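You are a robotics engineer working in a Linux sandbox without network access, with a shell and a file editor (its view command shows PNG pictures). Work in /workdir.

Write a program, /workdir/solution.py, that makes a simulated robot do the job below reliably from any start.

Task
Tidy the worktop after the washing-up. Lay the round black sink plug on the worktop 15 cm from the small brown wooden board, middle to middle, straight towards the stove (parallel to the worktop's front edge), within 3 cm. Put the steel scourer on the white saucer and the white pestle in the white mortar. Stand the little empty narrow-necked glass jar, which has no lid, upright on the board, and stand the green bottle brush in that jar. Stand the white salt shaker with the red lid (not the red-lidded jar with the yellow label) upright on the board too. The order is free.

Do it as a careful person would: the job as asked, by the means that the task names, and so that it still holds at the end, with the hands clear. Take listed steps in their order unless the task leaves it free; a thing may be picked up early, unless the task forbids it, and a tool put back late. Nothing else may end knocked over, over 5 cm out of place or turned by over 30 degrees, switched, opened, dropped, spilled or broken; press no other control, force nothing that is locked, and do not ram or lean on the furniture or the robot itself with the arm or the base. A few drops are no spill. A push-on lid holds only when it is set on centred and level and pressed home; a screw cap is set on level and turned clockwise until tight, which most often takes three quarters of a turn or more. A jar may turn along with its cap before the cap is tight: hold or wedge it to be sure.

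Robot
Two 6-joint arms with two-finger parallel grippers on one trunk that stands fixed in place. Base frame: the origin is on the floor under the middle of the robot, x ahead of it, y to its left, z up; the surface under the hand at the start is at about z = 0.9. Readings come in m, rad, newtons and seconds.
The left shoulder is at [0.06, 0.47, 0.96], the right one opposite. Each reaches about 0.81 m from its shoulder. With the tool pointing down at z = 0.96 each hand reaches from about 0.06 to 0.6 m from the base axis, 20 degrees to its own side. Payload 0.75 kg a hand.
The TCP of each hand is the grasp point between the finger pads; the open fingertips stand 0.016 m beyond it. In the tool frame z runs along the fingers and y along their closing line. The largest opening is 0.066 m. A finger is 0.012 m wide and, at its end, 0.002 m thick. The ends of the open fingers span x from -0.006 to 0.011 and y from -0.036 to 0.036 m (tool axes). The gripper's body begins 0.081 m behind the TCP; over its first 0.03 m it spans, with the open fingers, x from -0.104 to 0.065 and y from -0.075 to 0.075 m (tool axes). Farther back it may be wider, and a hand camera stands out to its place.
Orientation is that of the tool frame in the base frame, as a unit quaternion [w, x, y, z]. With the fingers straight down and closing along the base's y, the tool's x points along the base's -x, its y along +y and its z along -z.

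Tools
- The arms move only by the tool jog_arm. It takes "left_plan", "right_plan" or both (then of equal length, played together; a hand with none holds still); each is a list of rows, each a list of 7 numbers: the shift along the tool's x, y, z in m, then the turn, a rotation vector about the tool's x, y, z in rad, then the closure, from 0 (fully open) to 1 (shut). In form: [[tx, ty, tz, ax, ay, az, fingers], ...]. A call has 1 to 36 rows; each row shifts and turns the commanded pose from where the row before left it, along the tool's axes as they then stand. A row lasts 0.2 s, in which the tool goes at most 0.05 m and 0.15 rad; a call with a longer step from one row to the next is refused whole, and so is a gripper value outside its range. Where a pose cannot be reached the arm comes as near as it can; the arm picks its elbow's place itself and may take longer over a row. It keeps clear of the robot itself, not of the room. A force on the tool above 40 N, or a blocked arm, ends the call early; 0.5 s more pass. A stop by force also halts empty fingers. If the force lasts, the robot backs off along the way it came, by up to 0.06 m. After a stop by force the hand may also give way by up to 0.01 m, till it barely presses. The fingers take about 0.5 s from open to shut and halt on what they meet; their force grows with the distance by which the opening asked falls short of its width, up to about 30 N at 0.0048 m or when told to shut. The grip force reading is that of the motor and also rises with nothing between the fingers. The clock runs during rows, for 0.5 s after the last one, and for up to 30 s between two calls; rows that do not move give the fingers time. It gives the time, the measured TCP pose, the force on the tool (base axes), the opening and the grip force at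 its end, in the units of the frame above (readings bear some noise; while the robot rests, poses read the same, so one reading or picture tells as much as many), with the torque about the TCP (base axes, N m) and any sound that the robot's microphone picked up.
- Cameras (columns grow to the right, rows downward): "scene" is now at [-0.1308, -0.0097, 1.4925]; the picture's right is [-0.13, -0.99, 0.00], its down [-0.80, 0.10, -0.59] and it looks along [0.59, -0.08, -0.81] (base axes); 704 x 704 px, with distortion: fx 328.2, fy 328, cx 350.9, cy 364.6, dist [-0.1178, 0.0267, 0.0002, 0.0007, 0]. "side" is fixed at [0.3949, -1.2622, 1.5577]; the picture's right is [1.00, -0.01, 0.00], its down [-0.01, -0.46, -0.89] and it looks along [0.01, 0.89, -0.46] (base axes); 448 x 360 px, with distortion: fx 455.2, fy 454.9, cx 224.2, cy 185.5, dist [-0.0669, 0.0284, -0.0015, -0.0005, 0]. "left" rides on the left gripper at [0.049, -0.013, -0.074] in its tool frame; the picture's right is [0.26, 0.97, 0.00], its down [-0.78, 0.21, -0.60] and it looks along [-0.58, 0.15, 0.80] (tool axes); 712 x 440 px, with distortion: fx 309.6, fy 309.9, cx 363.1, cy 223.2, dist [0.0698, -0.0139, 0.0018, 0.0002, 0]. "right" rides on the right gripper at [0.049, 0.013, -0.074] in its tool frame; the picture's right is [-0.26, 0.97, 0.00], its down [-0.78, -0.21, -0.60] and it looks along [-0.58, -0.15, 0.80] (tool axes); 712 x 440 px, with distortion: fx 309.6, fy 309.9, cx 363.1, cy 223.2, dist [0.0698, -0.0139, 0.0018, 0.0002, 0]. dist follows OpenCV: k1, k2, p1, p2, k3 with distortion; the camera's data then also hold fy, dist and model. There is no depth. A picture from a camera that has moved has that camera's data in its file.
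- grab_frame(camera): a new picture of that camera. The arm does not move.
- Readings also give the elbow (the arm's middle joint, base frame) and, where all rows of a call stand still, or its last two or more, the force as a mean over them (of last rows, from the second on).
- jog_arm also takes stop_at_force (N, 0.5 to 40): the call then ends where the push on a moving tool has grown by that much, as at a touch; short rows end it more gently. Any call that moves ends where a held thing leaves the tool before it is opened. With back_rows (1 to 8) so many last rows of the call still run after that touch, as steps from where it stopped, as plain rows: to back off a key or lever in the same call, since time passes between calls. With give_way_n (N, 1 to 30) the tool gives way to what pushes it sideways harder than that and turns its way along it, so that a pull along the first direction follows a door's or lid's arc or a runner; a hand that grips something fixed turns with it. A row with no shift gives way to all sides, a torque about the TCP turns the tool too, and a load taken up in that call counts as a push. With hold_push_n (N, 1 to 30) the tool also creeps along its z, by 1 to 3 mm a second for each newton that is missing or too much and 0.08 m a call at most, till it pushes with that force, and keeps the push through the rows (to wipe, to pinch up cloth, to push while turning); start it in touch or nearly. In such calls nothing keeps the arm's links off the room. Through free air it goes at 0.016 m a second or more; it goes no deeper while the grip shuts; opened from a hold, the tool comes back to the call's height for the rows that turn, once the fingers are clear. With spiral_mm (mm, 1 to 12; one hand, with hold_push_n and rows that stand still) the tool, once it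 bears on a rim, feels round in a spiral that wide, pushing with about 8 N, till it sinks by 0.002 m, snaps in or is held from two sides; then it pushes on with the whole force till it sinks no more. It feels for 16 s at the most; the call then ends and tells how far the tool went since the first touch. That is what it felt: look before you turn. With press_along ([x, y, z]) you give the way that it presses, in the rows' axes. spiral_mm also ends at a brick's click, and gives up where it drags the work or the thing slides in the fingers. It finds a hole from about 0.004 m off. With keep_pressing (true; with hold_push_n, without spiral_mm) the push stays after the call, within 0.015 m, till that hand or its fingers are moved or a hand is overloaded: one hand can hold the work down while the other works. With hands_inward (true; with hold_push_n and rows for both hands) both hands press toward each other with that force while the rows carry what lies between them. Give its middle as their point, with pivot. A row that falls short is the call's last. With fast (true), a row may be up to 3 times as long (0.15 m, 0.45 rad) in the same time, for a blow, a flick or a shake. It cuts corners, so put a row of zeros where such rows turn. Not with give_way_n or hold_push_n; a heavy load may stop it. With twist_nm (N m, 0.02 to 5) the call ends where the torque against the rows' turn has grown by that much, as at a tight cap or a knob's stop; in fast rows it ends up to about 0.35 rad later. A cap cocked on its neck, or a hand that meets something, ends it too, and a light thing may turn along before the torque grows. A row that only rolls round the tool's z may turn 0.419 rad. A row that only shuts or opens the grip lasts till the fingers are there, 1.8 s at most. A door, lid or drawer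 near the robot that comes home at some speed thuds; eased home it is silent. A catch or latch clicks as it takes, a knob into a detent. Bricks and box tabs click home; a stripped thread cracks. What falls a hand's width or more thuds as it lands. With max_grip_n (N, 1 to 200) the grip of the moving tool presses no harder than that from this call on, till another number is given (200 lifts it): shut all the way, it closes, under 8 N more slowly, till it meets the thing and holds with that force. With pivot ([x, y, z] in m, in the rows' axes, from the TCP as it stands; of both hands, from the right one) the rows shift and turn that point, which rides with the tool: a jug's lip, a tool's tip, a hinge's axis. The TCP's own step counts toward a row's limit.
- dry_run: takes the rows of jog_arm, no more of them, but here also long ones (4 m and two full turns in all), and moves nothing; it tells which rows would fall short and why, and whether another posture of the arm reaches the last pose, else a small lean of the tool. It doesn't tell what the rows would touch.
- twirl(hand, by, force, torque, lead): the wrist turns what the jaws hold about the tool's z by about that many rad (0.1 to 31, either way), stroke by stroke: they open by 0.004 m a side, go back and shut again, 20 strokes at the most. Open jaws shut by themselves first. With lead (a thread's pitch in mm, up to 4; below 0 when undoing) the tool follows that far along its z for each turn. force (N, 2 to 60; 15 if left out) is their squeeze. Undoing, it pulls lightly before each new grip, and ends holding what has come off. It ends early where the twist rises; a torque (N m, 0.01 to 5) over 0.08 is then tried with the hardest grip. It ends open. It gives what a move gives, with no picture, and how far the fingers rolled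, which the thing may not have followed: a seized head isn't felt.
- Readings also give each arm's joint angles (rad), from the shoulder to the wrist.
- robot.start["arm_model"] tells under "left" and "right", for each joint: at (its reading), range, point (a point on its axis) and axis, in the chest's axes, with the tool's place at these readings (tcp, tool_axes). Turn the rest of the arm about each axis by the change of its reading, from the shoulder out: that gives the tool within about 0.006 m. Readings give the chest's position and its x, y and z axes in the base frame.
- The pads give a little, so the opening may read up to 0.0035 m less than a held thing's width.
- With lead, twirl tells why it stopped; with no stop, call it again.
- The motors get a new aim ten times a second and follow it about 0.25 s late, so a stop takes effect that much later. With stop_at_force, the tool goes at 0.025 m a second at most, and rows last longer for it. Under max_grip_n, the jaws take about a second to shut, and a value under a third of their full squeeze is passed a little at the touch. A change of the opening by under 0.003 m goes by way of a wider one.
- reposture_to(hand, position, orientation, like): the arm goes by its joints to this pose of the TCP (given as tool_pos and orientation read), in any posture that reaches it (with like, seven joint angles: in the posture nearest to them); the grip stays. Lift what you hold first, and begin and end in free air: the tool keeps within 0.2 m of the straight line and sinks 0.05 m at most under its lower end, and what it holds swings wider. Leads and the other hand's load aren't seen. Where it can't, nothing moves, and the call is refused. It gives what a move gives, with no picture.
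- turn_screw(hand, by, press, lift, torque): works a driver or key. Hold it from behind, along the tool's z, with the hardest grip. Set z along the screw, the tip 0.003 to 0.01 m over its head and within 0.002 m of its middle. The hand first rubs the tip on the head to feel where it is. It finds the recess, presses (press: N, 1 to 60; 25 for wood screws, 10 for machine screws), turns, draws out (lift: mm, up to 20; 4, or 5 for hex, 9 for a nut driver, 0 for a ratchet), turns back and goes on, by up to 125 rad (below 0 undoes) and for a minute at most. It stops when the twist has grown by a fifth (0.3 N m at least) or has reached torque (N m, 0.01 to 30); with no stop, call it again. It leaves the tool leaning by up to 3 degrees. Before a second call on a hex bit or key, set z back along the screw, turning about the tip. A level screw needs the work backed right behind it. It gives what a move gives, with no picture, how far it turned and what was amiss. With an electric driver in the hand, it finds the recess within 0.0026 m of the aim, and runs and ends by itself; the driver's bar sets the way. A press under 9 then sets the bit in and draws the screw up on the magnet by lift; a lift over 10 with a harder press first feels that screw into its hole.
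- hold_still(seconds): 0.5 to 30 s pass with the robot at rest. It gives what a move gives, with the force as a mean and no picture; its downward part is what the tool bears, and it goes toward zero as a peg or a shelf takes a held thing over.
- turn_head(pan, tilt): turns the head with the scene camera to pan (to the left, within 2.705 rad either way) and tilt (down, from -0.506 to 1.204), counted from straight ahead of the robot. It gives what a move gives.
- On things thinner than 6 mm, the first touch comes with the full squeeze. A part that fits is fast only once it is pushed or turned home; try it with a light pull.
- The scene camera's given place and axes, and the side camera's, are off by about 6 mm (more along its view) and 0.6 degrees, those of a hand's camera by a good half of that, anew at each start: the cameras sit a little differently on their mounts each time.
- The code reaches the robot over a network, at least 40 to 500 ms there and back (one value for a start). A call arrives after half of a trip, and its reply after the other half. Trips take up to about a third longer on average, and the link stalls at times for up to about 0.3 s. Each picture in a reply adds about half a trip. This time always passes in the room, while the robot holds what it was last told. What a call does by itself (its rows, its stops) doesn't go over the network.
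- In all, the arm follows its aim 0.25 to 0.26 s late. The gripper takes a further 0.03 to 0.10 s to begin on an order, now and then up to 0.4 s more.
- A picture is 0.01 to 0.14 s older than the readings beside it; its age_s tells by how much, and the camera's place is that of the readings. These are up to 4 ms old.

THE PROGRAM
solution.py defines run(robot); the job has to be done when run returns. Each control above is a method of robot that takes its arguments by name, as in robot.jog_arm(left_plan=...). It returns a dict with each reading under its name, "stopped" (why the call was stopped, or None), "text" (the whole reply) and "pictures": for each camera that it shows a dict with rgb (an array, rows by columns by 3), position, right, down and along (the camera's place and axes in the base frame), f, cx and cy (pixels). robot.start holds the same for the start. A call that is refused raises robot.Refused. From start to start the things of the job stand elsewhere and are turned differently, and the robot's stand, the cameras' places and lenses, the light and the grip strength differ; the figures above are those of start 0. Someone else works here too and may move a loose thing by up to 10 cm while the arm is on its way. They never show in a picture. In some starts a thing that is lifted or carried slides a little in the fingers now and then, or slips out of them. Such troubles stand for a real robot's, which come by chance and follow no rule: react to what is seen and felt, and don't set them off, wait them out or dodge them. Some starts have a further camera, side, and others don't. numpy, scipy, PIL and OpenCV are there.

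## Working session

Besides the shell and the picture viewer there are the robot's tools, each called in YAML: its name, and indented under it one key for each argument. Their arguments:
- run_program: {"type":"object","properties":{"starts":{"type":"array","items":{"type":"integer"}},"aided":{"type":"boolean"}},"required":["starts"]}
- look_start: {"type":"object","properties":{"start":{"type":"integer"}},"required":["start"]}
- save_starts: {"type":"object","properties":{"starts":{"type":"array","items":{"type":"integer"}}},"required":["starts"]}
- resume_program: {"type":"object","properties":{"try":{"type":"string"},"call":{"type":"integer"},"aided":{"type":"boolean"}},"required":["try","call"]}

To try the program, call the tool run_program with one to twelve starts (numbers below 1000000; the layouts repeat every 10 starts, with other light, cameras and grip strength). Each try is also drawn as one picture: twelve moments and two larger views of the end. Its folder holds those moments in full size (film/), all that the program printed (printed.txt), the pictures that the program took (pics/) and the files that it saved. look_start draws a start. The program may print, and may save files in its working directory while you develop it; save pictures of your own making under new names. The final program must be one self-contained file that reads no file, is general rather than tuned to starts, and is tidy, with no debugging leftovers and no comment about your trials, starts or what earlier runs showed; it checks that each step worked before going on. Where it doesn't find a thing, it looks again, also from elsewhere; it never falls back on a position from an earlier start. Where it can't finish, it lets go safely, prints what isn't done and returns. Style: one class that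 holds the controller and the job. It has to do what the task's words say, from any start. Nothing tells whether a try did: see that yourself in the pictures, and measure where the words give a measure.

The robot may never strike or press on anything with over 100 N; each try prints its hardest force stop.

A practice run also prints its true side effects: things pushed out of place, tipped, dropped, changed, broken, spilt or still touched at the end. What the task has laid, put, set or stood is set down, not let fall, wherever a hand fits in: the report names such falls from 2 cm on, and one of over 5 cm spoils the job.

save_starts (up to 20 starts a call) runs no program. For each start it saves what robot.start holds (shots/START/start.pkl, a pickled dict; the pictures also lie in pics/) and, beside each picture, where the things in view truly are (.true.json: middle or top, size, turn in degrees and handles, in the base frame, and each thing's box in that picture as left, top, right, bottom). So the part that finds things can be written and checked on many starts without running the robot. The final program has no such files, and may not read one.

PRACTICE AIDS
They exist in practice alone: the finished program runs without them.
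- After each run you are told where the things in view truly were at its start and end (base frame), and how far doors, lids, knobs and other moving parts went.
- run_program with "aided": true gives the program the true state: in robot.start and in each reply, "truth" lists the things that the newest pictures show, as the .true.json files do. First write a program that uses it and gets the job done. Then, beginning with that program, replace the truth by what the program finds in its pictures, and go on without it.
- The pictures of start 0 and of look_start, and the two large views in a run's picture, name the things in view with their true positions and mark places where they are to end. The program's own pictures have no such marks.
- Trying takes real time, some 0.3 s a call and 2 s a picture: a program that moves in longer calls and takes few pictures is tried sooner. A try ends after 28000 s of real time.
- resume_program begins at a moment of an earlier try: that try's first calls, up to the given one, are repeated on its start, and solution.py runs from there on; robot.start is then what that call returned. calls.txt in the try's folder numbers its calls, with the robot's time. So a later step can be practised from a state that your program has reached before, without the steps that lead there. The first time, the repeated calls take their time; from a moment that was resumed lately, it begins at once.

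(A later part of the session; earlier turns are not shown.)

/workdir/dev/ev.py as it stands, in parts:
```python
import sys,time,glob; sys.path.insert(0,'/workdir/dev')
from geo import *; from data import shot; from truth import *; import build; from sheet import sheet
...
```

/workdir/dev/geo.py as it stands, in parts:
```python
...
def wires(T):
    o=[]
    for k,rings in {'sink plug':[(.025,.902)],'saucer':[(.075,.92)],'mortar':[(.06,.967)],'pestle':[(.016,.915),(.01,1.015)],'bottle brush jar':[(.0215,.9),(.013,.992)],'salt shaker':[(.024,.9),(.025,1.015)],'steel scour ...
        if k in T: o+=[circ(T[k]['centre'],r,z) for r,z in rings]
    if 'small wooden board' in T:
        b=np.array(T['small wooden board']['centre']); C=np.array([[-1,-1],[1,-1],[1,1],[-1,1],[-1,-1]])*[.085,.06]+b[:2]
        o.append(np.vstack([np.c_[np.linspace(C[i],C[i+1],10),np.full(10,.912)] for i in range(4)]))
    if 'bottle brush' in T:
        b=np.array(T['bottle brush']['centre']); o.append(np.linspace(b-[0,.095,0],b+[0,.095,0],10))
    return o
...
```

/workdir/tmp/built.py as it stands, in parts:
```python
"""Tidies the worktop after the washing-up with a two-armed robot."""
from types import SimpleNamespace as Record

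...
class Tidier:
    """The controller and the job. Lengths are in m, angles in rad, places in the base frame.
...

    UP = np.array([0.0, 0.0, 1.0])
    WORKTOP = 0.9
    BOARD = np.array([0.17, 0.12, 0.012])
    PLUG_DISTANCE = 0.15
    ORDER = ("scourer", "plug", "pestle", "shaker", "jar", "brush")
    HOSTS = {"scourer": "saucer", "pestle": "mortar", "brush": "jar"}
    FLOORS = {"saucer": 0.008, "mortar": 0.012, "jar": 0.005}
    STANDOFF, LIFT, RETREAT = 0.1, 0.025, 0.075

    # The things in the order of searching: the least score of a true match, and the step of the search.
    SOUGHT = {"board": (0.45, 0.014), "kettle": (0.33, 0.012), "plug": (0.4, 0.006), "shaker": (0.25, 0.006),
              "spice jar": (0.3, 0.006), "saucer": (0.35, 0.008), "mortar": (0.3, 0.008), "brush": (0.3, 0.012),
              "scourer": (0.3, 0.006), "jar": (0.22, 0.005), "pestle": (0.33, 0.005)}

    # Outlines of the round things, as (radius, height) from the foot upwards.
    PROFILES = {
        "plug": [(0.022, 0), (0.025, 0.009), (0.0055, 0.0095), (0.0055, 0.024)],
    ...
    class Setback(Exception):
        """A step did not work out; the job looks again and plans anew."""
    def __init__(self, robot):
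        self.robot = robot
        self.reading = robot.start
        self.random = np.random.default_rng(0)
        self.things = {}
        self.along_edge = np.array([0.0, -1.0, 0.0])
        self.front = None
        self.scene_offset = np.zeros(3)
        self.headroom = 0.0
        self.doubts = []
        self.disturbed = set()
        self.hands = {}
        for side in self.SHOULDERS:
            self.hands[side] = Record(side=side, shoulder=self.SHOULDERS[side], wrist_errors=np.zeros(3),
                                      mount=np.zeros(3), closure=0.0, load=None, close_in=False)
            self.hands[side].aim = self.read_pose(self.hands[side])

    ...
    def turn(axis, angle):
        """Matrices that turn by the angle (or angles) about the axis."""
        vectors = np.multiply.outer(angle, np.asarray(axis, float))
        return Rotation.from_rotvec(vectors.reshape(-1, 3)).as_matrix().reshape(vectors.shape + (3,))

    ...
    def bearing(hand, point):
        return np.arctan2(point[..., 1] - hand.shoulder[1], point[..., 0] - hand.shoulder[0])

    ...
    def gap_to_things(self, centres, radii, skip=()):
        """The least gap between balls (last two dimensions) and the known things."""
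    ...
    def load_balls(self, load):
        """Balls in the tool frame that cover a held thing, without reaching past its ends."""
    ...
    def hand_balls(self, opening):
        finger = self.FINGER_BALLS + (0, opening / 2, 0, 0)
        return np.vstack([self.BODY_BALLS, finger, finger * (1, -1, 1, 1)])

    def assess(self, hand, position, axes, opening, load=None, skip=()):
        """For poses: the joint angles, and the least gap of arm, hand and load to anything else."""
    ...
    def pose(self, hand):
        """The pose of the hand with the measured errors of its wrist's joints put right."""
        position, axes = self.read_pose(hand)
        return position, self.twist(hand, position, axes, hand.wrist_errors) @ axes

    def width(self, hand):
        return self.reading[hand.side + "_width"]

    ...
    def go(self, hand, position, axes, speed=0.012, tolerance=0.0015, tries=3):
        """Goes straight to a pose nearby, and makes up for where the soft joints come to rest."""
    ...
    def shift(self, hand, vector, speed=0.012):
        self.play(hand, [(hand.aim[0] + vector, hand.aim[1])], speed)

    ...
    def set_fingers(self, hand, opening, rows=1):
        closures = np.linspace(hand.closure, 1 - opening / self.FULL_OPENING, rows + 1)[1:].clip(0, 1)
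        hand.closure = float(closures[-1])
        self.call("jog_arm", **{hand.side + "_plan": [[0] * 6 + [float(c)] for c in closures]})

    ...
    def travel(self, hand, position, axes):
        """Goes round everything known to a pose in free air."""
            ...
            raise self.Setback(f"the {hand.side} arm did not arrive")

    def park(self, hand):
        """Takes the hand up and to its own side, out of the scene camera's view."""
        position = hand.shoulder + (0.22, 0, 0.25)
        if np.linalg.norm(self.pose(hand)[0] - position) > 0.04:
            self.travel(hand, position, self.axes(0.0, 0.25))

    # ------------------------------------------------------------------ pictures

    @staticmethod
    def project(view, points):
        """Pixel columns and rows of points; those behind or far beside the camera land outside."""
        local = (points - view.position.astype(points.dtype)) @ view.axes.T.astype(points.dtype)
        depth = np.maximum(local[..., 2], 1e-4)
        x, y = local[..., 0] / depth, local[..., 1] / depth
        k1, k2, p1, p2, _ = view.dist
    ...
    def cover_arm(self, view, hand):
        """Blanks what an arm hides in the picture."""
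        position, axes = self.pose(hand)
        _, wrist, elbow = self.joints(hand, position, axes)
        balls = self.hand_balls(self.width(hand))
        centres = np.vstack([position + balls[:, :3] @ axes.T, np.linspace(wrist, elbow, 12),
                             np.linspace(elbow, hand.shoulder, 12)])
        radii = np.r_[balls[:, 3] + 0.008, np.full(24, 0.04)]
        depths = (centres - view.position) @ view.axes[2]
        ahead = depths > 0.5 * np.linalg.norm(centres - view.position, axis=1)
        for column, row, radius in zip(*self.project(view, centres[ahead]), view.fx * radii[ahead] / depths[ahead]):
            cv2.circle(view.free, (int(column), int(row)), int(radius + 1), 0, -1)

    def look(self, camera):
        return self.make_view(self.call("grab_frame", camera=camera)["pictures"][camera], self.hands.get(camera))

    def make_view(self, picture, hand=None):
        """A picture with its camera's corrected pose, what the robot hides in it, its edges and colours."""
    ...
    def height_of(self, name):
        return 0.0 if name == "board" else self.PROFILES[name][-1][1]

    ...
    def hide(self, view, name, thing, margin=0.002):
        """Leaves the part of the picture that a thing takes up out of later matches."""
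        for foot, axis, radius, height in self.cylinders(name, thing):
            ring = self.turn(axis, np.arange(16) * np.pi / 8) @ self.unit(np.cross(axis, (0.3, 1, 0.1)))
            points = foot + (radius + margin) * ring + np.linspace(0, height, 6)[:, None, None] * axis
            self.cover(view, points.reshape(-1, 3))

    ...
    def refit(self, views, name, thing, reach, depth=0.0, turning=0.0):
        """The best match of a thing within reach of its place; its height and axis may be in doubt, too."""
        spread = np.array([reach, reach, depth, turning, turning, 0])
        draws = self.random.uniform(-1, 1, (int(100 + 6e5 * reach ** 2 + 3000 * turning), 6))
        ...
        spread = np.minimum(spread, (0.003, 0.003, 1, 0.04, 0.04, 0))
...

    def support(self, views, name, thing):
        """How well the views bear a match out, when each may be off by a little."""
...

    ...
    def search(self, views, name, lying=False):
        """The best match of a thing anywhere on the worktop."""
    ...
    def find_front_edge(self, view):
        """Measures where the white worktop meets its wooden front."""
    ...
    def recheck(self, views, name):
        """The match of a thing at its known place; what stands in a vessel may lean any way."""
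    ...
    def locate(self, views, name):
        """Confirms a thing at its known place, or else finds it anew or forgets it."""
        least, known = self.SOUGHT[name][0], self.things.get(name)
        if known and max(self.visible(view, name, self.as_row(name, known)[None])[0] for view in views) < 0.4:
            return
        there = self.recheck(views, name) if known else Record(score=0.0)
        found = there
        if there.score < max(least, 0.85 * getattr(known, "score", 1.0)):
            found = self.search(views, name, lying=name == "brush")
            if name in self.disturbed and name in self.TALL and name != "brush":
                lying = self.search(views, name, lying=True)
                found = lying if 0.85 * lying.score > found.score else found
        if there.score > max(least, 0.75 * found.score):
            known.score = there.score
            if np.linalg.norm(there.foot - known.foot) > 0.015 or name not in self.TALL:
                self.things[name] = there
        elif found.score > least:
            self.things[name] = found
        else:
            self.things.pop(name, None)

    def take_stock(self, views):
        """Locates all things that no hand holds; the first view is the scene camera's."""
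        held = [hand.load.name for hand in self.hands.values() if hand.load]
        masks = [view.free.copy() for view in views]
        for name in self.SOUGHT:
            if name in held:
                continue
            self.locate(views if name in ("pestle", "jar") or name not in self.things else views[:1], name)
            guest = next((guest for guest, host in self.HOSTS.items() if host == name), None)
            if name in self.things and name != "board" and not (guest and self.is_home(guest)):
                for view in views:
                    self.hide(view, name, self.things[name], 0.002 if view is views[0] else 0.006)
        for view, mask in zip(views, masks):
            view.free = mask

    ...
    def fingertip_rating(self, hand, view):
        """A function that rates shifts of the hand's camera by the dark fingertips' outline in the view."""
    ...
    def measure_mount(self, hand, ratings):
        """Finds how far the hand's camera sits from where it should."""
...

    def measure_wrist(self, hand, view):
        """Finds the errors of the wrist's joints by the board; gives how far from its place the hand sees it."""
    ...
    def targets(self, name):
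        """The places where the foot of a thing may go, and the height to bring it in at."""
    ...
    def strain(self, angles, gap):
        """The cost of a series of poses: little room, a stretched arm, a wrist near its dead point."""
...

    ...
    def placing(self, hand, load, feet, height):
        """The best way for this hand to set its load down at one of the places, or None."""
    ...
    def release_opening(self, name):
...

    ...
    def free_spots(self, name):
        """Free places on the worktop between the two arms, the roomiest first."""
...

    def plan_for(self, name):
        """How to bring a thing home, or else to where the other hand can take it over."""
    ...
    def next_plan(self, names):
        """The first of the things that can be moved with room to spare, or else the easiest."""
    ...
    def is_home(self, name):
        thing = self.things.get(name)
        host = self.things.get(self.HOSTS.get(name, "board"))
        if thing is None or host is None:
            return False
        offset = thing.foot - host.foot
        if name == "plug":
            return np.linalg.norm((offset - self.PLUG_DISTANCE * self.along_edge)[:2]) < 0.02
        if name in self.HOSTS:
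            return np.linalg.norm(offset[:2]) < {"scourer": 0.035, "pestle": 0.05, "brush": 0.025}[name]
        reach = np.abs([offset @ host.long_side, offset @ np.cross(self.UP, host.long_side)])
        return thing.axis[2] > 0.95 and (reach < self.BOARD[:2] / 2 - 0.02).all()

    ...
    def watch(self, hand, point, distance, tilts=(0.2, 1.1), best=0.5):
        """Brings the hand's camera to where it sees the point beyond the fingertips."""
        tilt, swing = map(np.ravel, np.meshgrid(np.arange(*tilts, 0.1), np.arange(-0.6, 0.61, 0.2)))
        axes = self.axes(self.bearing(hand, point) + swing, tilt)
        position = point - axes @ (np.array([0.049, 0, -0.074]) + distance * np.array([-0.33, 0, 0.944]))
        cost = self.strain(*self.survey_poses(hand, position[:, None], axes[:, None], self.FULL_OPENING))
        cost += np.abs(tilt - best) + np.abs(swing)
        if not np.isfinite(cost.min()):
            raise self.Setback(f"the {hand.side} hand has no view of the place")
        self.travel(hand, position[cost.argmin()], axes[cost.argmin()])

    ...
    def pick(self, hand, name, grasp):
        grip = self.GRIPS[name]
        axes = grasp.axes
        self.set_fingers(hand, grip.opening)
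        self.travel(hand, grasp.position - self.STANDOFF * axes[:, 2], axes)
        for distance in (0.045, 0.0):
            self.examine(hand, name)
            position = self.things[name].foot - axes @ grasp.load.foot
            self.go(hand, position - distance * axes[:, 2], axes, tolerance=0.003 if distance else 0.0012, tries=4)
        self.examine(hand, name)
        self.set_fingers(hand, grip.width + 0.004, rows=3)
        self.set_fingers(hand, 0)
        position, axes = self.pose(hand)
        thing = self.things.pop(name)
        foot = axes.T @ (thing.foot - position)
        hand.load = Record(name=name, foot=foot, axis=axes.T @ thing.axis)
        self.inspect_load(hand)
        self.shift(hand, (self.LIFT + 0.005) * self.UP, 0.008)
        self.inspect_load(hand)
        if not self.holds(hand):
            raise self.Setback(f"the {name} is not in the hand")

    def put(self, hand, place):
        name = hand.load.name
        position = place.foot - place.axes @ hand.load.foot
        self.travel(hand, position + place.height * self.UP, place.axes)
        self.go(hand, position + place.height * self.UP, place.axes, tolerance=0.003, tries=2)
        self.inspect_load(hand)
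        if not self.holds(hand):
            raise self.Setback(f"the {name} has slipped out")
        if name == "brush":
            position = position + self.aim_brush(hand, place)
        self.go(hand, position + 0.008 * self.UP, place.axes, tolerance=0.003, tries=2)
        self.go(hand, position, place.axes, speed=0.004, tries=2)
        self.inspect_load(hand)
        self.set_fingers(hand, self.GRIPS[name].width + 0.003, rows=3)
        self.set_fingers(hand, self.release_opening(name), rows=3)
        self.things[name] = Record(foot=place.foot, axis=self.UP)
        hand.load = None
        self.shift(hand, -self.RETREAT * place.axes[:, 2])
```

```bash
cd /workdir; df -h . | tail -1; ls runs/005_start0/pics | head -8; sed -n 1,12p runs/005_start0/calls.txt | cut -c1-200
cat > src/e_job.py <<'EOF'
    # ------------------------------------------------------------------ looking round

    def watch(self, hand, point, distance, best=0.5, skip=()):
        """Brings the hand's camera to where it sees the point beyond the fingertips."""
        tilt, swing = map(np.ravel, np.meshgrid(np.arange(0.2, 1.1, 0.1), np.arange(-0.6, 0.61, 0.2)))
        axes = self.axes(self.bearing(hand, point) + swing, tilt)
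        sight = axes @ (distance * np.array([-0.33, 0, 0.944]))
        position = point - sight - axes @ (0.049, 0, -0.074)
        cost = self.strain(*self.assess(hand, position[:, None], axes[:, None], self.FULL_OPENING))
        in_the_way = self.gap_to_things(point - np.linspace(0.2, 1, 9)[:, None] * sight[:, None], 0.035, skip)
        cost += np.abs(tilt - best) + np.abs(swing) + 30 * np.maximum(-in_the_way, 0)
        if not np.isfinite(cost.min()):
            raise self.Setback(f"the {hand.side} hand has no view of the place")
        self.travel(hand, position[cost.argmin()], axes[cost.argmin()])

    def view_from_above(self, hand, point, distance):
        """A picture of a place, taken and left at a height that clears things not found so far."""
        self.headroom = 0.13
        try:
            self.watch(hand, point, distance, skip=list(self.things))
            picture, reading = self.grab(hand.side), self.reading
            view = self.make_view(picture, hand)
            if not hand.calibrated:
                view = self.calibrate(hand, picture)
            self.park(hand)
        finally:
            self.headroom = 0.0
        return view

    def scene_view(self):
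        for hand in self.hands.values():
            if not hand.load:
                self.park(hand)
        return self.look("scene")

    def calibrate(self, hand):
        """Measures the hand's camera and wrist; gives how far from its known place the hand sees the board."""
        ratings = [self.fingertip_rating(hand, self.look(hand.side))]
        self.watch(hand, self.things["board"].foot + self.BOARD[2] * self.UP, 0.36)
        picture = self.grab(hand.side)
        self.measure_mount(hand, ratings + [self.fingertip_rating(hand, self.make_view(picture, hand))])
        offset = self.measure_wrist(hand, self.make_view(picture, hand))
        self.park(hand)
        return offset

    def prepare(self):
        """Makes the three cameras agree on the board."""
        self.call("turn_head", pan=0.05 + self.head_shift, tilt=0.8)
        self.head_shift = self.random.uniform(-0.3, 0.3)
        view = self.scene_view()
        self.find_front_edge(view)
        self.take_stock([view])
        if "board" not in self.things:
            raise self.Setback("the board is not to be seen")
        board = self.things["board"]
        with self.keeping_high():
            offsets = [self.calibrate(hand) for hand in self.hands.values()]
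        if np.linalg.norm(self.recheck([self.look("scene")], "board").foot - board.foot) > 0.006:
            raise self.Setback("the board has been moved")
        offset = np.mean(offsets, axis=0) * (1, 1, 0)
        self.scene_offset += offset
        self.front += offset[0]
        for thing in self.things.values():
            thing.foot = thing.foot + offset
        self.prepared = True

    def survey(self):
        """Finds the things with the scene camera, and with the hands' cameras while any is in doubt."""
        views = [self.scene_view()]
        self.take_stock(views)
        middle = self.things["board"].foot[1] + 0.1 if "board" in self.things else 0.0
        lookouts = [("left", 0.35, middle), ("right", 0.35, middle), ("left", 0.25, 0.3), ("right", 0.15, -0.3)]
        for side, depth, y in lookouts:
            hand, unsure = self.hands[side], self.unsure()
            if not unsure:
                break
            if any(other.load for other in self.hands.values()):
                break
            with self.keeping_high():
                self.watch(hand, np.array([self.front + depth, y, self.WORKTOP + 0.05]), 0.38)
                views.append(self.look(side))
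                self.park(hand)
            for name in unsure:
                self.things.pop(name, None)
            self.take_stock(views)

    def unsure(self):
        """The things of the job that are not found, or faint ones that few cameras have seen."""
        return [name for name in (*self.ORDER, "board", "saucer", "mortar") if name not in self.things
                or name in self.FAINT and getattr(self.things[name], "witnesses", 3) < 3]

    # ------------------------------------------------------------------ taking and setting down

    def holds(self, hand):
        return self.width(hand) > 0.45 * self.GRIPS[hand.load.name].width

    def held(self, hand):
        position, axes = self.pose(hand)
        return Record(foot=position + axes @ hand.load.foot, axis=axes @ hand.load.axis)

    def take_as_load(self, hand, name, thing):
        position, axes = self.pose(hand)
        hand.load = Record(name=name, foot=axes.T @ (thing.foot - position), axis=axes.T @ thing.axis)

    def is_felt_for(self, name):
        """Whether the fingertips feel for the worktop beside the thing, as its height is hard to see."""
        return name in ("scourer", "brush")

    def examine(self, hand, name, reach):
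        """Measures the place of a thing with the hand's camera."""
        view, known = self.look(hand.side), self.things[name]
        doubt = dict(depth=0.0 if self.is_felt_for(name) else 0.007, turning=0.05 * (known.axis[2] < 0.7))
        found = self.refit([view], name, known, reach, **doubt)
        rival = self.refit([view], name, known, 0.11, **doubt).score if reach > 0.02 else 0.0
        if found.score < max(0.7 * self.SOUGHT[name][0], 0.7 * rival):
            self.doubts.append((name, known.foot))
            known.witnesses = 0
            raise self.Setback(f"the {name} is not where it was")
        self.things[name] = found

    def pick(self, hand, name, grasp):
        grip, axes = self.GRIPS[name], grasp.axes
        self.set_fingers(hand, grip.opening)
        self.travel(hand, grasp.position - self.STANDOFF * axes[:, 2], axes)
        hand.way_out = self.pose(hand)[0]
        last = 0.012 * self.is_felt_for(name)
        for reach, distance, tolerance in ((0.03, 0.05, 0.003), (0.012, last, 0.002), (0.008, last, 0.0015)):
            self.examine(hand, name, reach)
            position = self.things[name].foot - axes @ grasp.load.foot - distance * axes[:, 2]
            if np.linalg.norm(self.pose(hand)[0] - position) > 0.0025:
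                self.go(hand, position, axes, tolerance=tolerance)
        if self.is_felt_for(name):
            self.touch_down(hand, axes[:, 2], 0.036)
        self.disturbed.add(name)
        self.set_fingers(hand, grip.width + 0.004, rows=3)
        self.set_fingers(hand, 0)
        self.take_as_load(hand, name, self.things[name])
        if self.is_felt_for(name):
            hand.load.foot = grasp.load.foot
        if not self.holds(hand):
            raise self.Setback(f"the fingers missed the {name}")
        del self.things[name]
        self.go(hand, self.pose(hand)[0] + (self.LIFT + 0.005) * self.UP, axes, speed=0.008, tolerance=0.006, tries=2)
        hand.way_out = None

    def check_place(self, hand):
        """Makes sure that the thing which the load goes on, in or beside has not been moved."""
        name = self.HOSTS.get(hand.load.name, "board")
        view, known = self.look("scene"), self.things.get(name)
        if known is None:
            return
        for other, thing in self.things.items():
            if other not in (name, "board"):
                self.hide(view, other, thing)
        found = self.search([view], name)
        if found.score > max(self.SOUGHT[name][0], 1.3 * self.support([view], name, known)):
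            if 0.02 < np.linalg.norm(found.foot - known.foot) < 0.15:
                self.things[name] = found
                raise self.Setback(f"the {name} has been moved")

    def sight_brush(self, hand, helper):
        """Measures where the held brush is beside the jar's mouth, with two cameras."""
        jar, height = self.things["jar"], self.height_of("jar")
        views = [self.look("scene"), self.look(helper.side)]
        for view in views:
            seen = self.refit([view], "jar", jar, 0.022, turning=0.04)
            if seen.score < 0.7 * self.SOUGHT["jar"][0]:
                raise self.Setback("the jar is not where it was")
            view.position += jar.foot - seen.foot + height * (jar.axis - seen.axis)
        brush = self.refit(views, "brush", self.held(hand), 0.025, 0.012, 0.12)
        if brush.score < 0.7 * self.SOUGHT["brush"][0]:
            raise self.Setback("the brush is not to be seen over the jar")
        self.take_as_load(hand, "brush", brush)

    def thread_brush(self, hand):
        """Leads the brush's handle through the jar's neck while the other hand watches."""
        helper = next(other for other in self.hands.values() if other is not hand)
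        mouth = self.things["jar"].foot + self.height_of("jar") * self.UP
        self.watch(helper, mouth, 0.22, best=0.8, skip=["jar"])
        for height in (0.022, 0.008):
            for attempt in range(7):
                self.sight_brush(hand, helper)
                brush, axes = self.held(hand), self.pose(hand)[1]
                miss = mouth + height * self.UP - brush.foot
                if np.linalg.norm(miss[:2]) < 0.0025 and abs(miss[2]) < 0.006 and brush.axis[2] > 0.997:
                    break
                if attempt == 6:
                    raise self.Setback("the brush does not come to rest over the jar")
                if brush.axis[2] <= 0.997:
                    axes = self.turn(np.cross(brush.axis, self.UP), 1.0) @ axes
                self.go(hand, mouth + height * self.UP - axes @ hand.load.foot, axes, speed=0.006)
        axes = self.pose(hand)[1]
        for depth in (0.012, 0.035, 0.06):
            self.go(hand, mouth - depth * (axes @ hand.load.axis) - axes @ hand.load.foot, axes, speed=0.005,
                    tolerance=0.003, tries=2)

    def put(self, hand, place):
        name = hand.load.name
        position = place.foot - place.axes @ hand.load.foot
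        self.travel(hand, position + place.height * self.UP, place.axes)
        self.go(hand, position + place.height * self.UP, place.axes, tolerance=0.003, tries=2)
        if not self.holds(hand):
            raise self.Setback(f"the {name} has slipped out of the fingers")
        if place.final:
            self.check_place(hand)
        hand.way_out = self.pose(hand)[0]
        if name == "brush" and place.final:
            self.thread_brush(hand)
        else:
            self.go(hand, position + 0.018 * self.UP, place.axes, speed=0.008, tries=1)
        self.touch_down(hand, -self.UP, 0.045)
        self.let_go(hand)
        self.things[name] = Record(foot=place.foot, axis=self.UP)

    def let_go(self, hand):
        """Opens the fingers slowly and draws them back."""
        name, hand.load = hand.load.name, None
        self.set_fingers(hand, self.GRIPS[name].width + 0.003, rows=3)
        self.set_fingers(hand, self.release_opening(name), rows=3)
        hand.way_out = None
        self.shift(hand, -self.RETREAT * self.pose(hand)[1][:, 2])

    # ------------------------------------------------------------------ the job

    def advance(self):
        """Moves one thing on; gives False when there is nothing more that can be done."""
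        for hand in self.hands.values():
            if hand.load:
                self.put(hand, self.place_for_load(hand))
                return True
        names = [name for name in self.ORDER if self.attempts[name] < self.MOST_ATTEMPTS and not self.is_home(name)
                 and name in self.things and self.HOSTS.get(name, "board") in self.things]
        plan = self.next_plan([name for name in names if name != "brush"])
        if plan is None and "brush" in names and self.is_home("jar"):
            plan = self.plan_for("brush")
        if plan is None:
            return False
        self.attempts[plan.name] += 1
        plan.place.final = plan.final
        self.pick(plan.hand, plan.name, plan.grasp)
        self.put(plan.hand, plan.place)
        return True

    def place_for_load(self, hand):
        """Where a held thing goes: home if that can be done, or else on a free spot."""
        name, place = hand.load.name, None
        self.attempts[name] += 1
        if self.HOSTS.get(name, "board") in self.things and self.attempts[name] <= self.MOST_ATTEMPTS:
            place = self.placing(hand, hand.load, *self.targets(name))
        if place:
            place.final = True
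            return place
        place = self.placing(hand, hand.load, self.free_spots(name), 0.03)
        if place is None:
            raise self.Setback(f"there is no place for the {name}")
        place.final = False
        return place

    def recover(self):
        """Takes the hands out of close quarters after a setback."""
        for hand in self.hands.values():
            if hand.load and not self.holds(hand):
                hand.load = None
            if not hand.load and hand.closure > 0.5:
                self.set_fingers(hand, self.FULL_OPENING - 0.02)
            if hand.way_out is not None:
                position, hand.way_out = hand.way_out, None
                self.go(hand, position, self.pose(hand)[1], tries=1)

    def work(self):
        troubled = False
        for _ in range(self.MOST_ROUNDS):
            try:
                if troubled:
                    self.recover()
                troubled = False
                if not self.prepared:
                    self.prepare()
                self.survey()
                if not self.advance():
                    break
            except self.Setback as setback:
                print(f"Setback: {setback}.")
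                troubled = True
        undone = [name for name in self.ORDER if not self.is_home(name)]
        print("Not done: " + ", ".join(undone) + "." if undone else "The worktop is tidy.")


def run(robot):
    Tidier(robot).work()
EOF
python3 - <<'EOF'
import re
p='/workdir/src/e_job.py'; s=open(p).read()
a=s.index('    def view_from_above'); b=s.index('    def scene_view')
s=s[:a]+'''    @contextmanager
    def keeping_high(self):
        """Makes the hands stay above things that may not have been found so far."""
        self.headroom = 0.13
        try:
            yield
        finally:
            self.headroom = 0.0

'''+s[b:]
open(p,'w').write(s)
p='/workdir/src/a_head.py'; s=open(p).read()
s=s.replace('from types import','from collections import Counter\nfrom contextlib import contextmanager\nfrom types import')
s=s.replace('''    STANDOFF, LIFT, RETREAT = 0.1, 0.025, 0.075
''','''    FAINT = ("pestle", "jar")
    STANDOFF, LIFT, RETREAT = 0.1, 0.025, 0.075
    MOST_ATTEMPTS, MOST_ROUNDS = 7, 36
''')
s=s.replace('''        self.headroom = 0.0
''','''        self.head_shift = 0.0
        self.headroom = 0.0
        self.prepared = False
        self.attempts = Counter()
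''')
s=s.replace('close_in=False','way_out=None')
open(p,'w').write(s)
p='/workdir/src/c_vision.py'; s=open(p).read()
s=s.replace('''    def look(self, camera):
        return self.make_view(self.call("grab_frame", camera=camera)["pictures"][camera], self.hands.get(camera))
''','''    def grab(self, camera):
        return self.call("grab_frame", camera=camera)["pictures"][camera]

    def look(self, camera):
        return self.make_view(self.grab(camera), self.hands.get(camera))
''')
s=s.replace('''        balls = self.hand_balls(self.width(hand))
        centres = np.vstack([position + balls''','''        balls = self.hand_balls(self.width(hand))
        if hand.load and hand.load.name != "brush":
            balls = np.vstack([balls, self.load_balls(hand.load)])
        centres = np.vstack([position + balls''')
open(p,'w').write(s)
p='/workdir/src/c_wfind.py'; s=open(p).read()
s=s.replace('''        elif found.score > least:
            self.things[name] = found
''','''        elif found.score > least:
            found.witnesses = len(views)
            self.things[name] = found
''')
s=s.replace('''            if np.linalg.norm(there.foot - known.foot) > 0.015 or name not in self.TALL:
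                self.things[name] = there
''','''            if np.linalg.norm(there.foot - known.foot) > 0.015 or name not in self.FAINT:
                vars(known).update(vars(there))
''')
s=s.replace('name in ("pestle", "jar") or name','name in self.FAINT or name')
open(p,'w').write(s)
p='/workdir/src/d_plan.py'; s=open(p).read()
s=s.replace('''        if name in self.HOSTS:
            return np.linalg.norm(offset[:2]) < {"scourer": 0.035, "pestle": 0.05, "brush": 0.025}[name]
''','''        if name == "brush":
            return np.linalg.norm(offset[:2]) < 0.03 and thing.axis[2] > 0.7
        if name in self.HOSTS:
            return np.linalg.norm(offset[:2]) < {"scourer": 0.035, "pestle": 0.05}[name]
''')
open(p,'w').write(s)
EOF
cat > dev/aided.py <<'EOF'
import sys,pickle,time,traceback,copy,os; sys.path.insert(0,'/workdir/dev')
from geo import *; from truth import *; import build
B=build.load()
mm=lambda v:np.round(np.asarray(v)*1000,1).tolist()
class A(B.Tidier):
    """logs only"""
    def __init__(s,robot):
        s.log=[]; s.T={}; s.f=open('dev.txt','w'); s.tag='start'; s.n=0; s.note(robot.start); super().__init__(robot)
        s.log.append(('start',{k:v for k,v in robot.start.items() if k!='pictures'},None,dict(s.T),None))
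    def say(s,*a): print('%d t=%.0f'%(s.n,s.reading['t']),*a,file=s.f,flush=True)
    def note(s,r):
        for t in r.get('truth') or []: s.T[t['name']]=t
    def call(s,c,**k):
        r=super().call(c,**k); s.n+=1; s.note(r)
        if r.get('stopped'): s.say('STOP',r['text'][:400].replace('\n',' | '))
        snd=[l for l in r['text'].split('\n') if 'sound' in l.lower() or 'thud' in l.lower()]
        if snd: s.say('SOUND',snd)
        return r
    def state(s): return copy.deepcopy({k:v for k,v in vars(s).items() if k in('things','front','along_edge','scene_offset','hands','doubts','disturbed','attempts','prepared')})
    def grab(s,cam):
        c=super().grab(cam); d={k:v for k,v in c.items() if k!='rgb'}; d['png']=cv2.imencode('.png',c['rgb'])[1]; d['camera']=cam; d['call']=s.n
        tag=[f.name for f in traceback.extract_stack() if f.name in('prepare','calibrate','survey','examine','check_place','sight_brush','verify','inspect_load','extra')][-1]
        s.log.append((tag+' '+s.tag,d,{k:v for k,v in s.reading.items() if k not in('text','pictures','truth')},dict(s.T),s.state())); return c
    def err(s,n,thing):
        t=s.T.get(NAMES.get(n))
        if not t: return ''
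        return np.round((thing.foot+thing.axis*t['size'][2]/2-t['centre'])*1000).astype(int).tolist()
    def stock(s): return ' '.join('%s%s:%.2f%s'%(n[:3],'*'*bool(n in s.ORDER and s.is_home(n)),getattr(t,'score',0),str(s.err(n,t)[:2]).replace(' ','')) for n,t in s.things.items())+' MISSING %s'%[n for n in s.SOUGHT if n not in s.things]
    def take_stock(s,v):
        super().take_stock(v); s.say('#%d stock'%(len(s.log)-1),len(v),s.stock())
    def prepare(s):
        super().prepare(); s.say('offset',mm(s.scene_offset),[(mm(h.mount),np.degrees(h.wrist_errors).round(1).tolist()) for h in s.hands.values()])
    def examine(s,hand,name,reach):
        try: super().examine(hand,name,reach)
        finally:
            th=s.things[name]; p,R=s.pose(hand); g=th.foot+s.GRIPS[name].height*th.axis
            s.say('#%d  examine'%(len(s.log)-1),name,'%.2f'%getattr(th,'score',0),'err',s.err(name,th),'in tool',mm(R.T@(g-p)))
    def pick(s,hand,name,grasp):
        s.tag=name; s.say('PICK',name,hand.side,'tilt %.2f cost %.1f'%(grasp.tilt,grasp.cost),mm(s.things[name].foot)); super().pick(hand,name,grasp); s.extra(hand,'picked')
    def extra(s,hand,w):
        s.grab(hand.side); t=s.T.get(NAMES[s.tag],{}); s.say('#%d  '%(len(s.log)-1),w,'width',s.width(hand),'truth',t.get('centre'),t.get('tilt'),'err',s.err(s.tag,s.held(hand)) if hand.load else '')
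    def put(s,hand,place):
        s.say('PUT',hand.load.name,place.final,'cost %.1f'%place.cost,mm(place.foot)); super().put(hand,place); s.extra(hand,'placed')
    def let_go(s,hand):
        s.extra(hand,'touch'); super().let_go(hand)
    def touch_down(s,hand,d,most):
        P=[s.pose(hand)[0]@d]; F=[s.reading[hand.side+'_force']@d]; old=s.shift
        def sh(*a,**k): old(*a,**k); P.append(s.pose(hand)[0]@d); F.append(s.reading[hand.side+'_force']@d)
        s.shift=sh
        try: return super().touch_down(hand,d,most)
        finally: del s.shift; s.say('   steps',mm(np.diff(P)),'F',np.round(F).astype(int).tolist())
    def sight_brush(s,hand,helper):
        super().sight_brush(hand,helper); b=s.held(hand); j=s.things['jar']; t=s.T['bottle brush']
        s.say('#%d  sight'%(len(s.log)-1),'tip-mouth',mm(b.foot-j.foot-[0,0,.092]),'axis',b.axis.round(3),'mid-jar',mm(b.foot+.095*b.axis-j.foot),'true',mm(np.array(t['centre'])-s.T['bottle brush jar']['centre']+[0,0,.046]),t['tilt'])
    def recover(s):
        s.say('RECOVER'); super().recover()
def run(robot):
    a=A(robot); init=a.Setback.__init__
    def loud(e,m): a.say('SETBACK',m); init(e,m)
    a.Setback.__init__=loud
    try: a.work()
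    except Exception: a.say(traceback.format_exc()); print('CRASH')
    finally: a.say('END cpu %.0f'%time.process_time()); pickle.dump(a.log,open('log.pkl','wb'))
EOF
cat > solution.py <<'EOF'
import sys; sys.path.insert(0,'/workdir/dev')
from aided import run
EOF
cat > dev/build.py <<'EOF'
import glob,sys,types
def text(): return ''.join(open(f).read() for f in sorted(glob.glob('/workdir/src/*.py')))
def load():
    m=types.ModuleType('built'); exec(compile(text(),'built.py','exec'),m.__dict__); return m
if __name__=='__main__': open(sys.argv[1],'w').write(text())
EOF
python3 dev/build.py tmp/built.py; python3 -m pyflakes tmp/built.py 2>&1 | head; python3 -c "
import sys; sys.path.insert(0,'dev'); import aided"
```

```text
/dev/vda        252G  2.0G   80G   3% /
000_left.json
000_left.png
000_right.json
000_right.png
000_scene.json
000_scene.png
000_side.json
000_side.png
1 1.7 s jog_arm
2 5.0 s jog_arm
3 6.3 s turn_head
4 6.5 s grab_frame
5 11.2 s jog_arm
6 11.4 s grab_frame
7 14.3 s jog_arm
8 14.5 s grab_frame
9 17.9 s jog_arm
10 18.1 s grab_frame
11 22.4 s jog_arm
12 24.9 s jog_arm
python3.13: No module named pyflakes
```

run_program:
  starts: [0,7]
  aided: true

```text
start 0: the program ran to its end; ended at 505 s after 311 calls; force stops 0; side effects: none; picture: runs/008_start0/film.png
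truly, at the start (base frame, m): sink plug middle [0.306, 0.024, 0.912], turned -10.0 degrees; worktop beside the sink top [0.39, -0.07, 0.9], turned -90.0 degrees; steel scourer middle [0.462, -0.029, 0.915], turned 158.0 degrees; saucer middle [0.361, 0.176, 0.91], turned -157.0 degrees; pestle middle [0.594, -0.138, 0.962], turned -110.0 degrees; mortar middle [0.567, 0.239, 0.933], turned 128.0 degrees; bottle brush jar middle [0.645, -0.201, 0.946], turned -115.0 degrees; small wooden board middle [0.398, -0.204, 0.906], turned -90.0 degrees; bottle brush middle [0.339, -0.44, 0.907], turned 0.0 degrees; soap bottle top [0.645, -0.201, 0.905], turned -115.0 degrees; salt shaker middle [0.595, -0.079, 0.956], turned -88.0 degrees; salt shaker lid middle [0.595, -0.079, 1.004], turned -88.0 degrees; kettle lid middle [0.475, -0.539, 1.143], turned to -0.0 degrees (shut 0.0, open 82.0); electric kettle middle [0.457, -0.562, 1.036], turned -128.0 degrees; pint glass middle [0.505, 0.575, 0.804], turned -90.0 degrees; kettle base middle [0.478, -0.535, 0.911], turned -128.0 degrees
truly, at the end (base frame, m): sink plug middle [0.402, -0.361, 0.912], turned -53.0 degrees; worktop beside the sink top [0.39, -0.07, 0.9], turned -90.0 degrees; steel scourer middle [0.353, 0.183, 0.92], turned 167.0 degrees; saucer middle [0.359, 0.179, 0.91], turned -155.0 degrees; pestle middle [0.336, -0.014, 0.962], turned -116.0 degrees; mortar middle [0.567, 0.239, 0.933], turned 128.0 degrees; bottle brush jar middle [0.367, -0.212, 0.958], turned -98.0 degrees; small wooden board middle [0.399, -0.203, 0.906], turned -90.0 degrees; bottle brush middle [0.362, -0.215, 1.012], turned 116.0 degrees; soap bottle top [0.367, -0.212, 0.917], turned -98.0 degrees; salt shaker middle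 [0.454, -0.211, 0.968], turned -89.0 degrees; kettle lid middle [0.475, -0.539, 1.143], turned to -0.0 degrees (shut 0.0, open 82.0); electric kettle middle [0.457, -0.562, 1.036], turned -128.0 degrees; kettle switch middle [0.408, -0.624, 0.938], turned to -0.0 degrees (shut 0.0, open 14.0); salt shaker lid middle [0.454, -0.211, 1.016], turned -89.0 degrees; kettle base middle [0.478, -0.535, 0.911], turned -128.0 degrees
truly, parts that move: kettle lid turns from 0 (shut) to 82 (open) degrees: -0 at the start, -0 to -0 on the way, -0 at the end; kettle switch turns from 0 (shut) to 14 (open) degrees: -0 at the start, -0 to -0 on the way, -0 at the end
Setback: the brush is not where it was.
Setback: the brush is not where it was.
Setback: the brush is not where it was.
Setback: the right arm did not arrive.
Setback: the right arm did not arrive.
Setback: the right arm did not arrive.
Setback: the brush is not where it was.
Not done: pestle, brush.

start 7: the program ran to its end; ended at 620 s after 322 calls; force stops 0; side effects: none; picture: runs/008_start7/film.png
truly, at the start (base frame, m): sink plug middle [0.37, 0.2, 0.912], turned -90.0 degrees; worktop beside the sink top [0.44, 0.13, 0.9], turned -90.0 degrees; steel scourer middle [0.482, 0.201, 0.915], turned 94.0 degrees; saucer middle [0.368, 0.423, 0.91], turned -164.0 degrees; pestle middle [0.577, 0.13, 0.962], turned -65.0 degrees; mortar middle [0.615, 0.322, 0.933], turned 57.0 degrees; bottle brush jar middle [0.541, -0.019, 0.946], turned -86.0 degrees; small wooden board middle [0.404, 0.04, 0.906], turned -90.0 degrees; bottle brush middle [0.389, -0.24, 0.907], turned 0.0 degrees; soap bottle top [0.541, -0.019, 0.905], turned -86.0 degrees; salt shaker middle [0.696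, 0.149, 0.956], turned 89.0 degrees; kettle lid middle [0.525, -0.339, 1.143], turned to -0.0 degrees (shut 0.0, open 82.0); big saucepan lid middle [0.448, -0.524, 0.926], turned 91.0 degrees; kettle switch middle [0.458, -0.424, 0.938], turned to -0.0 degrees (shut 0.0, open 14.0); electric kettle middle [0.507, -0.362, 1.036], turned -128.0 degrees; kettle base middle [0.528, -0.335, 0.911], turned -128.0 degrees
truly, at the end (base frame, m): sink plug middle [0.41, -0.108, 0.912], turned -128.0 degrees; worktop beside the sink top [0.44, 0.13, 0.9], turned -90.0 degrees; steel scourer middle [0.372, 0.426, 0.92], turned 121.0 degrees; saucer middle [0.365, 0.426, 0.91], turned -162.0 degrees; pestle middle [0.617, 0.322, 0.974], turned -47.0 degrees; mortar middle [0.615, 0.322, 0.933], turned 56.0 degrees; bottle brush jar middle [0.368, 0.047, 0.958], turned -71.0 degrees; small wooden board middle [0.404, 0.04, 0.906], turned -90.0 degrees; bottle brush middle [0.367, 0.041, 1.012], turned 138.0 degrees; soap bottle top [0.368, 0.047, 0.917], turned -71.0 degrees; salt shaker middle [0.453, 0.06, 0.968], turned 75.0 degrees; kettle lid middle [0.525, -0.339, 1.143], turned to -0.0 degrees (shut 0.0, open 82.0); big saucepan lid middle [0.448, -0.524, 0.926], turned 91.0 degrees; kettle switch middle [0.458, -0.424, 0.938], turned to -0.0 degrees (shut 0.0, open 14.0); electric kettle middle [0.507, -0.362, 1.036], turned -128.0 degrees; kettle base middle [0.528, -0.335, 0.911], turned -128.0 degrees
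truly, parts that move: kettle lid turns from 0 (shut) to 82 (open) degrees: -0 at the start, -0 to -0 on the way, -0 at the end; kettle switch turns from 0 (shut) to 14 (open) degrees: -0 at the start, -0 to -0 on the way, -0 at the end
Setback: the brush is not where it was.
Setback: the brush is not where it was.
Setback: the left arm did not arrive.
Setback: the left arm did not arrive.
Setback: the left arm did not arrive.
Setback: the brush is not where it was.
Setback: the brush is not where it was.
Setback: the left arm did not arrive.
Setback: the brush is not where it was.
Not done: shaker, brush.
```

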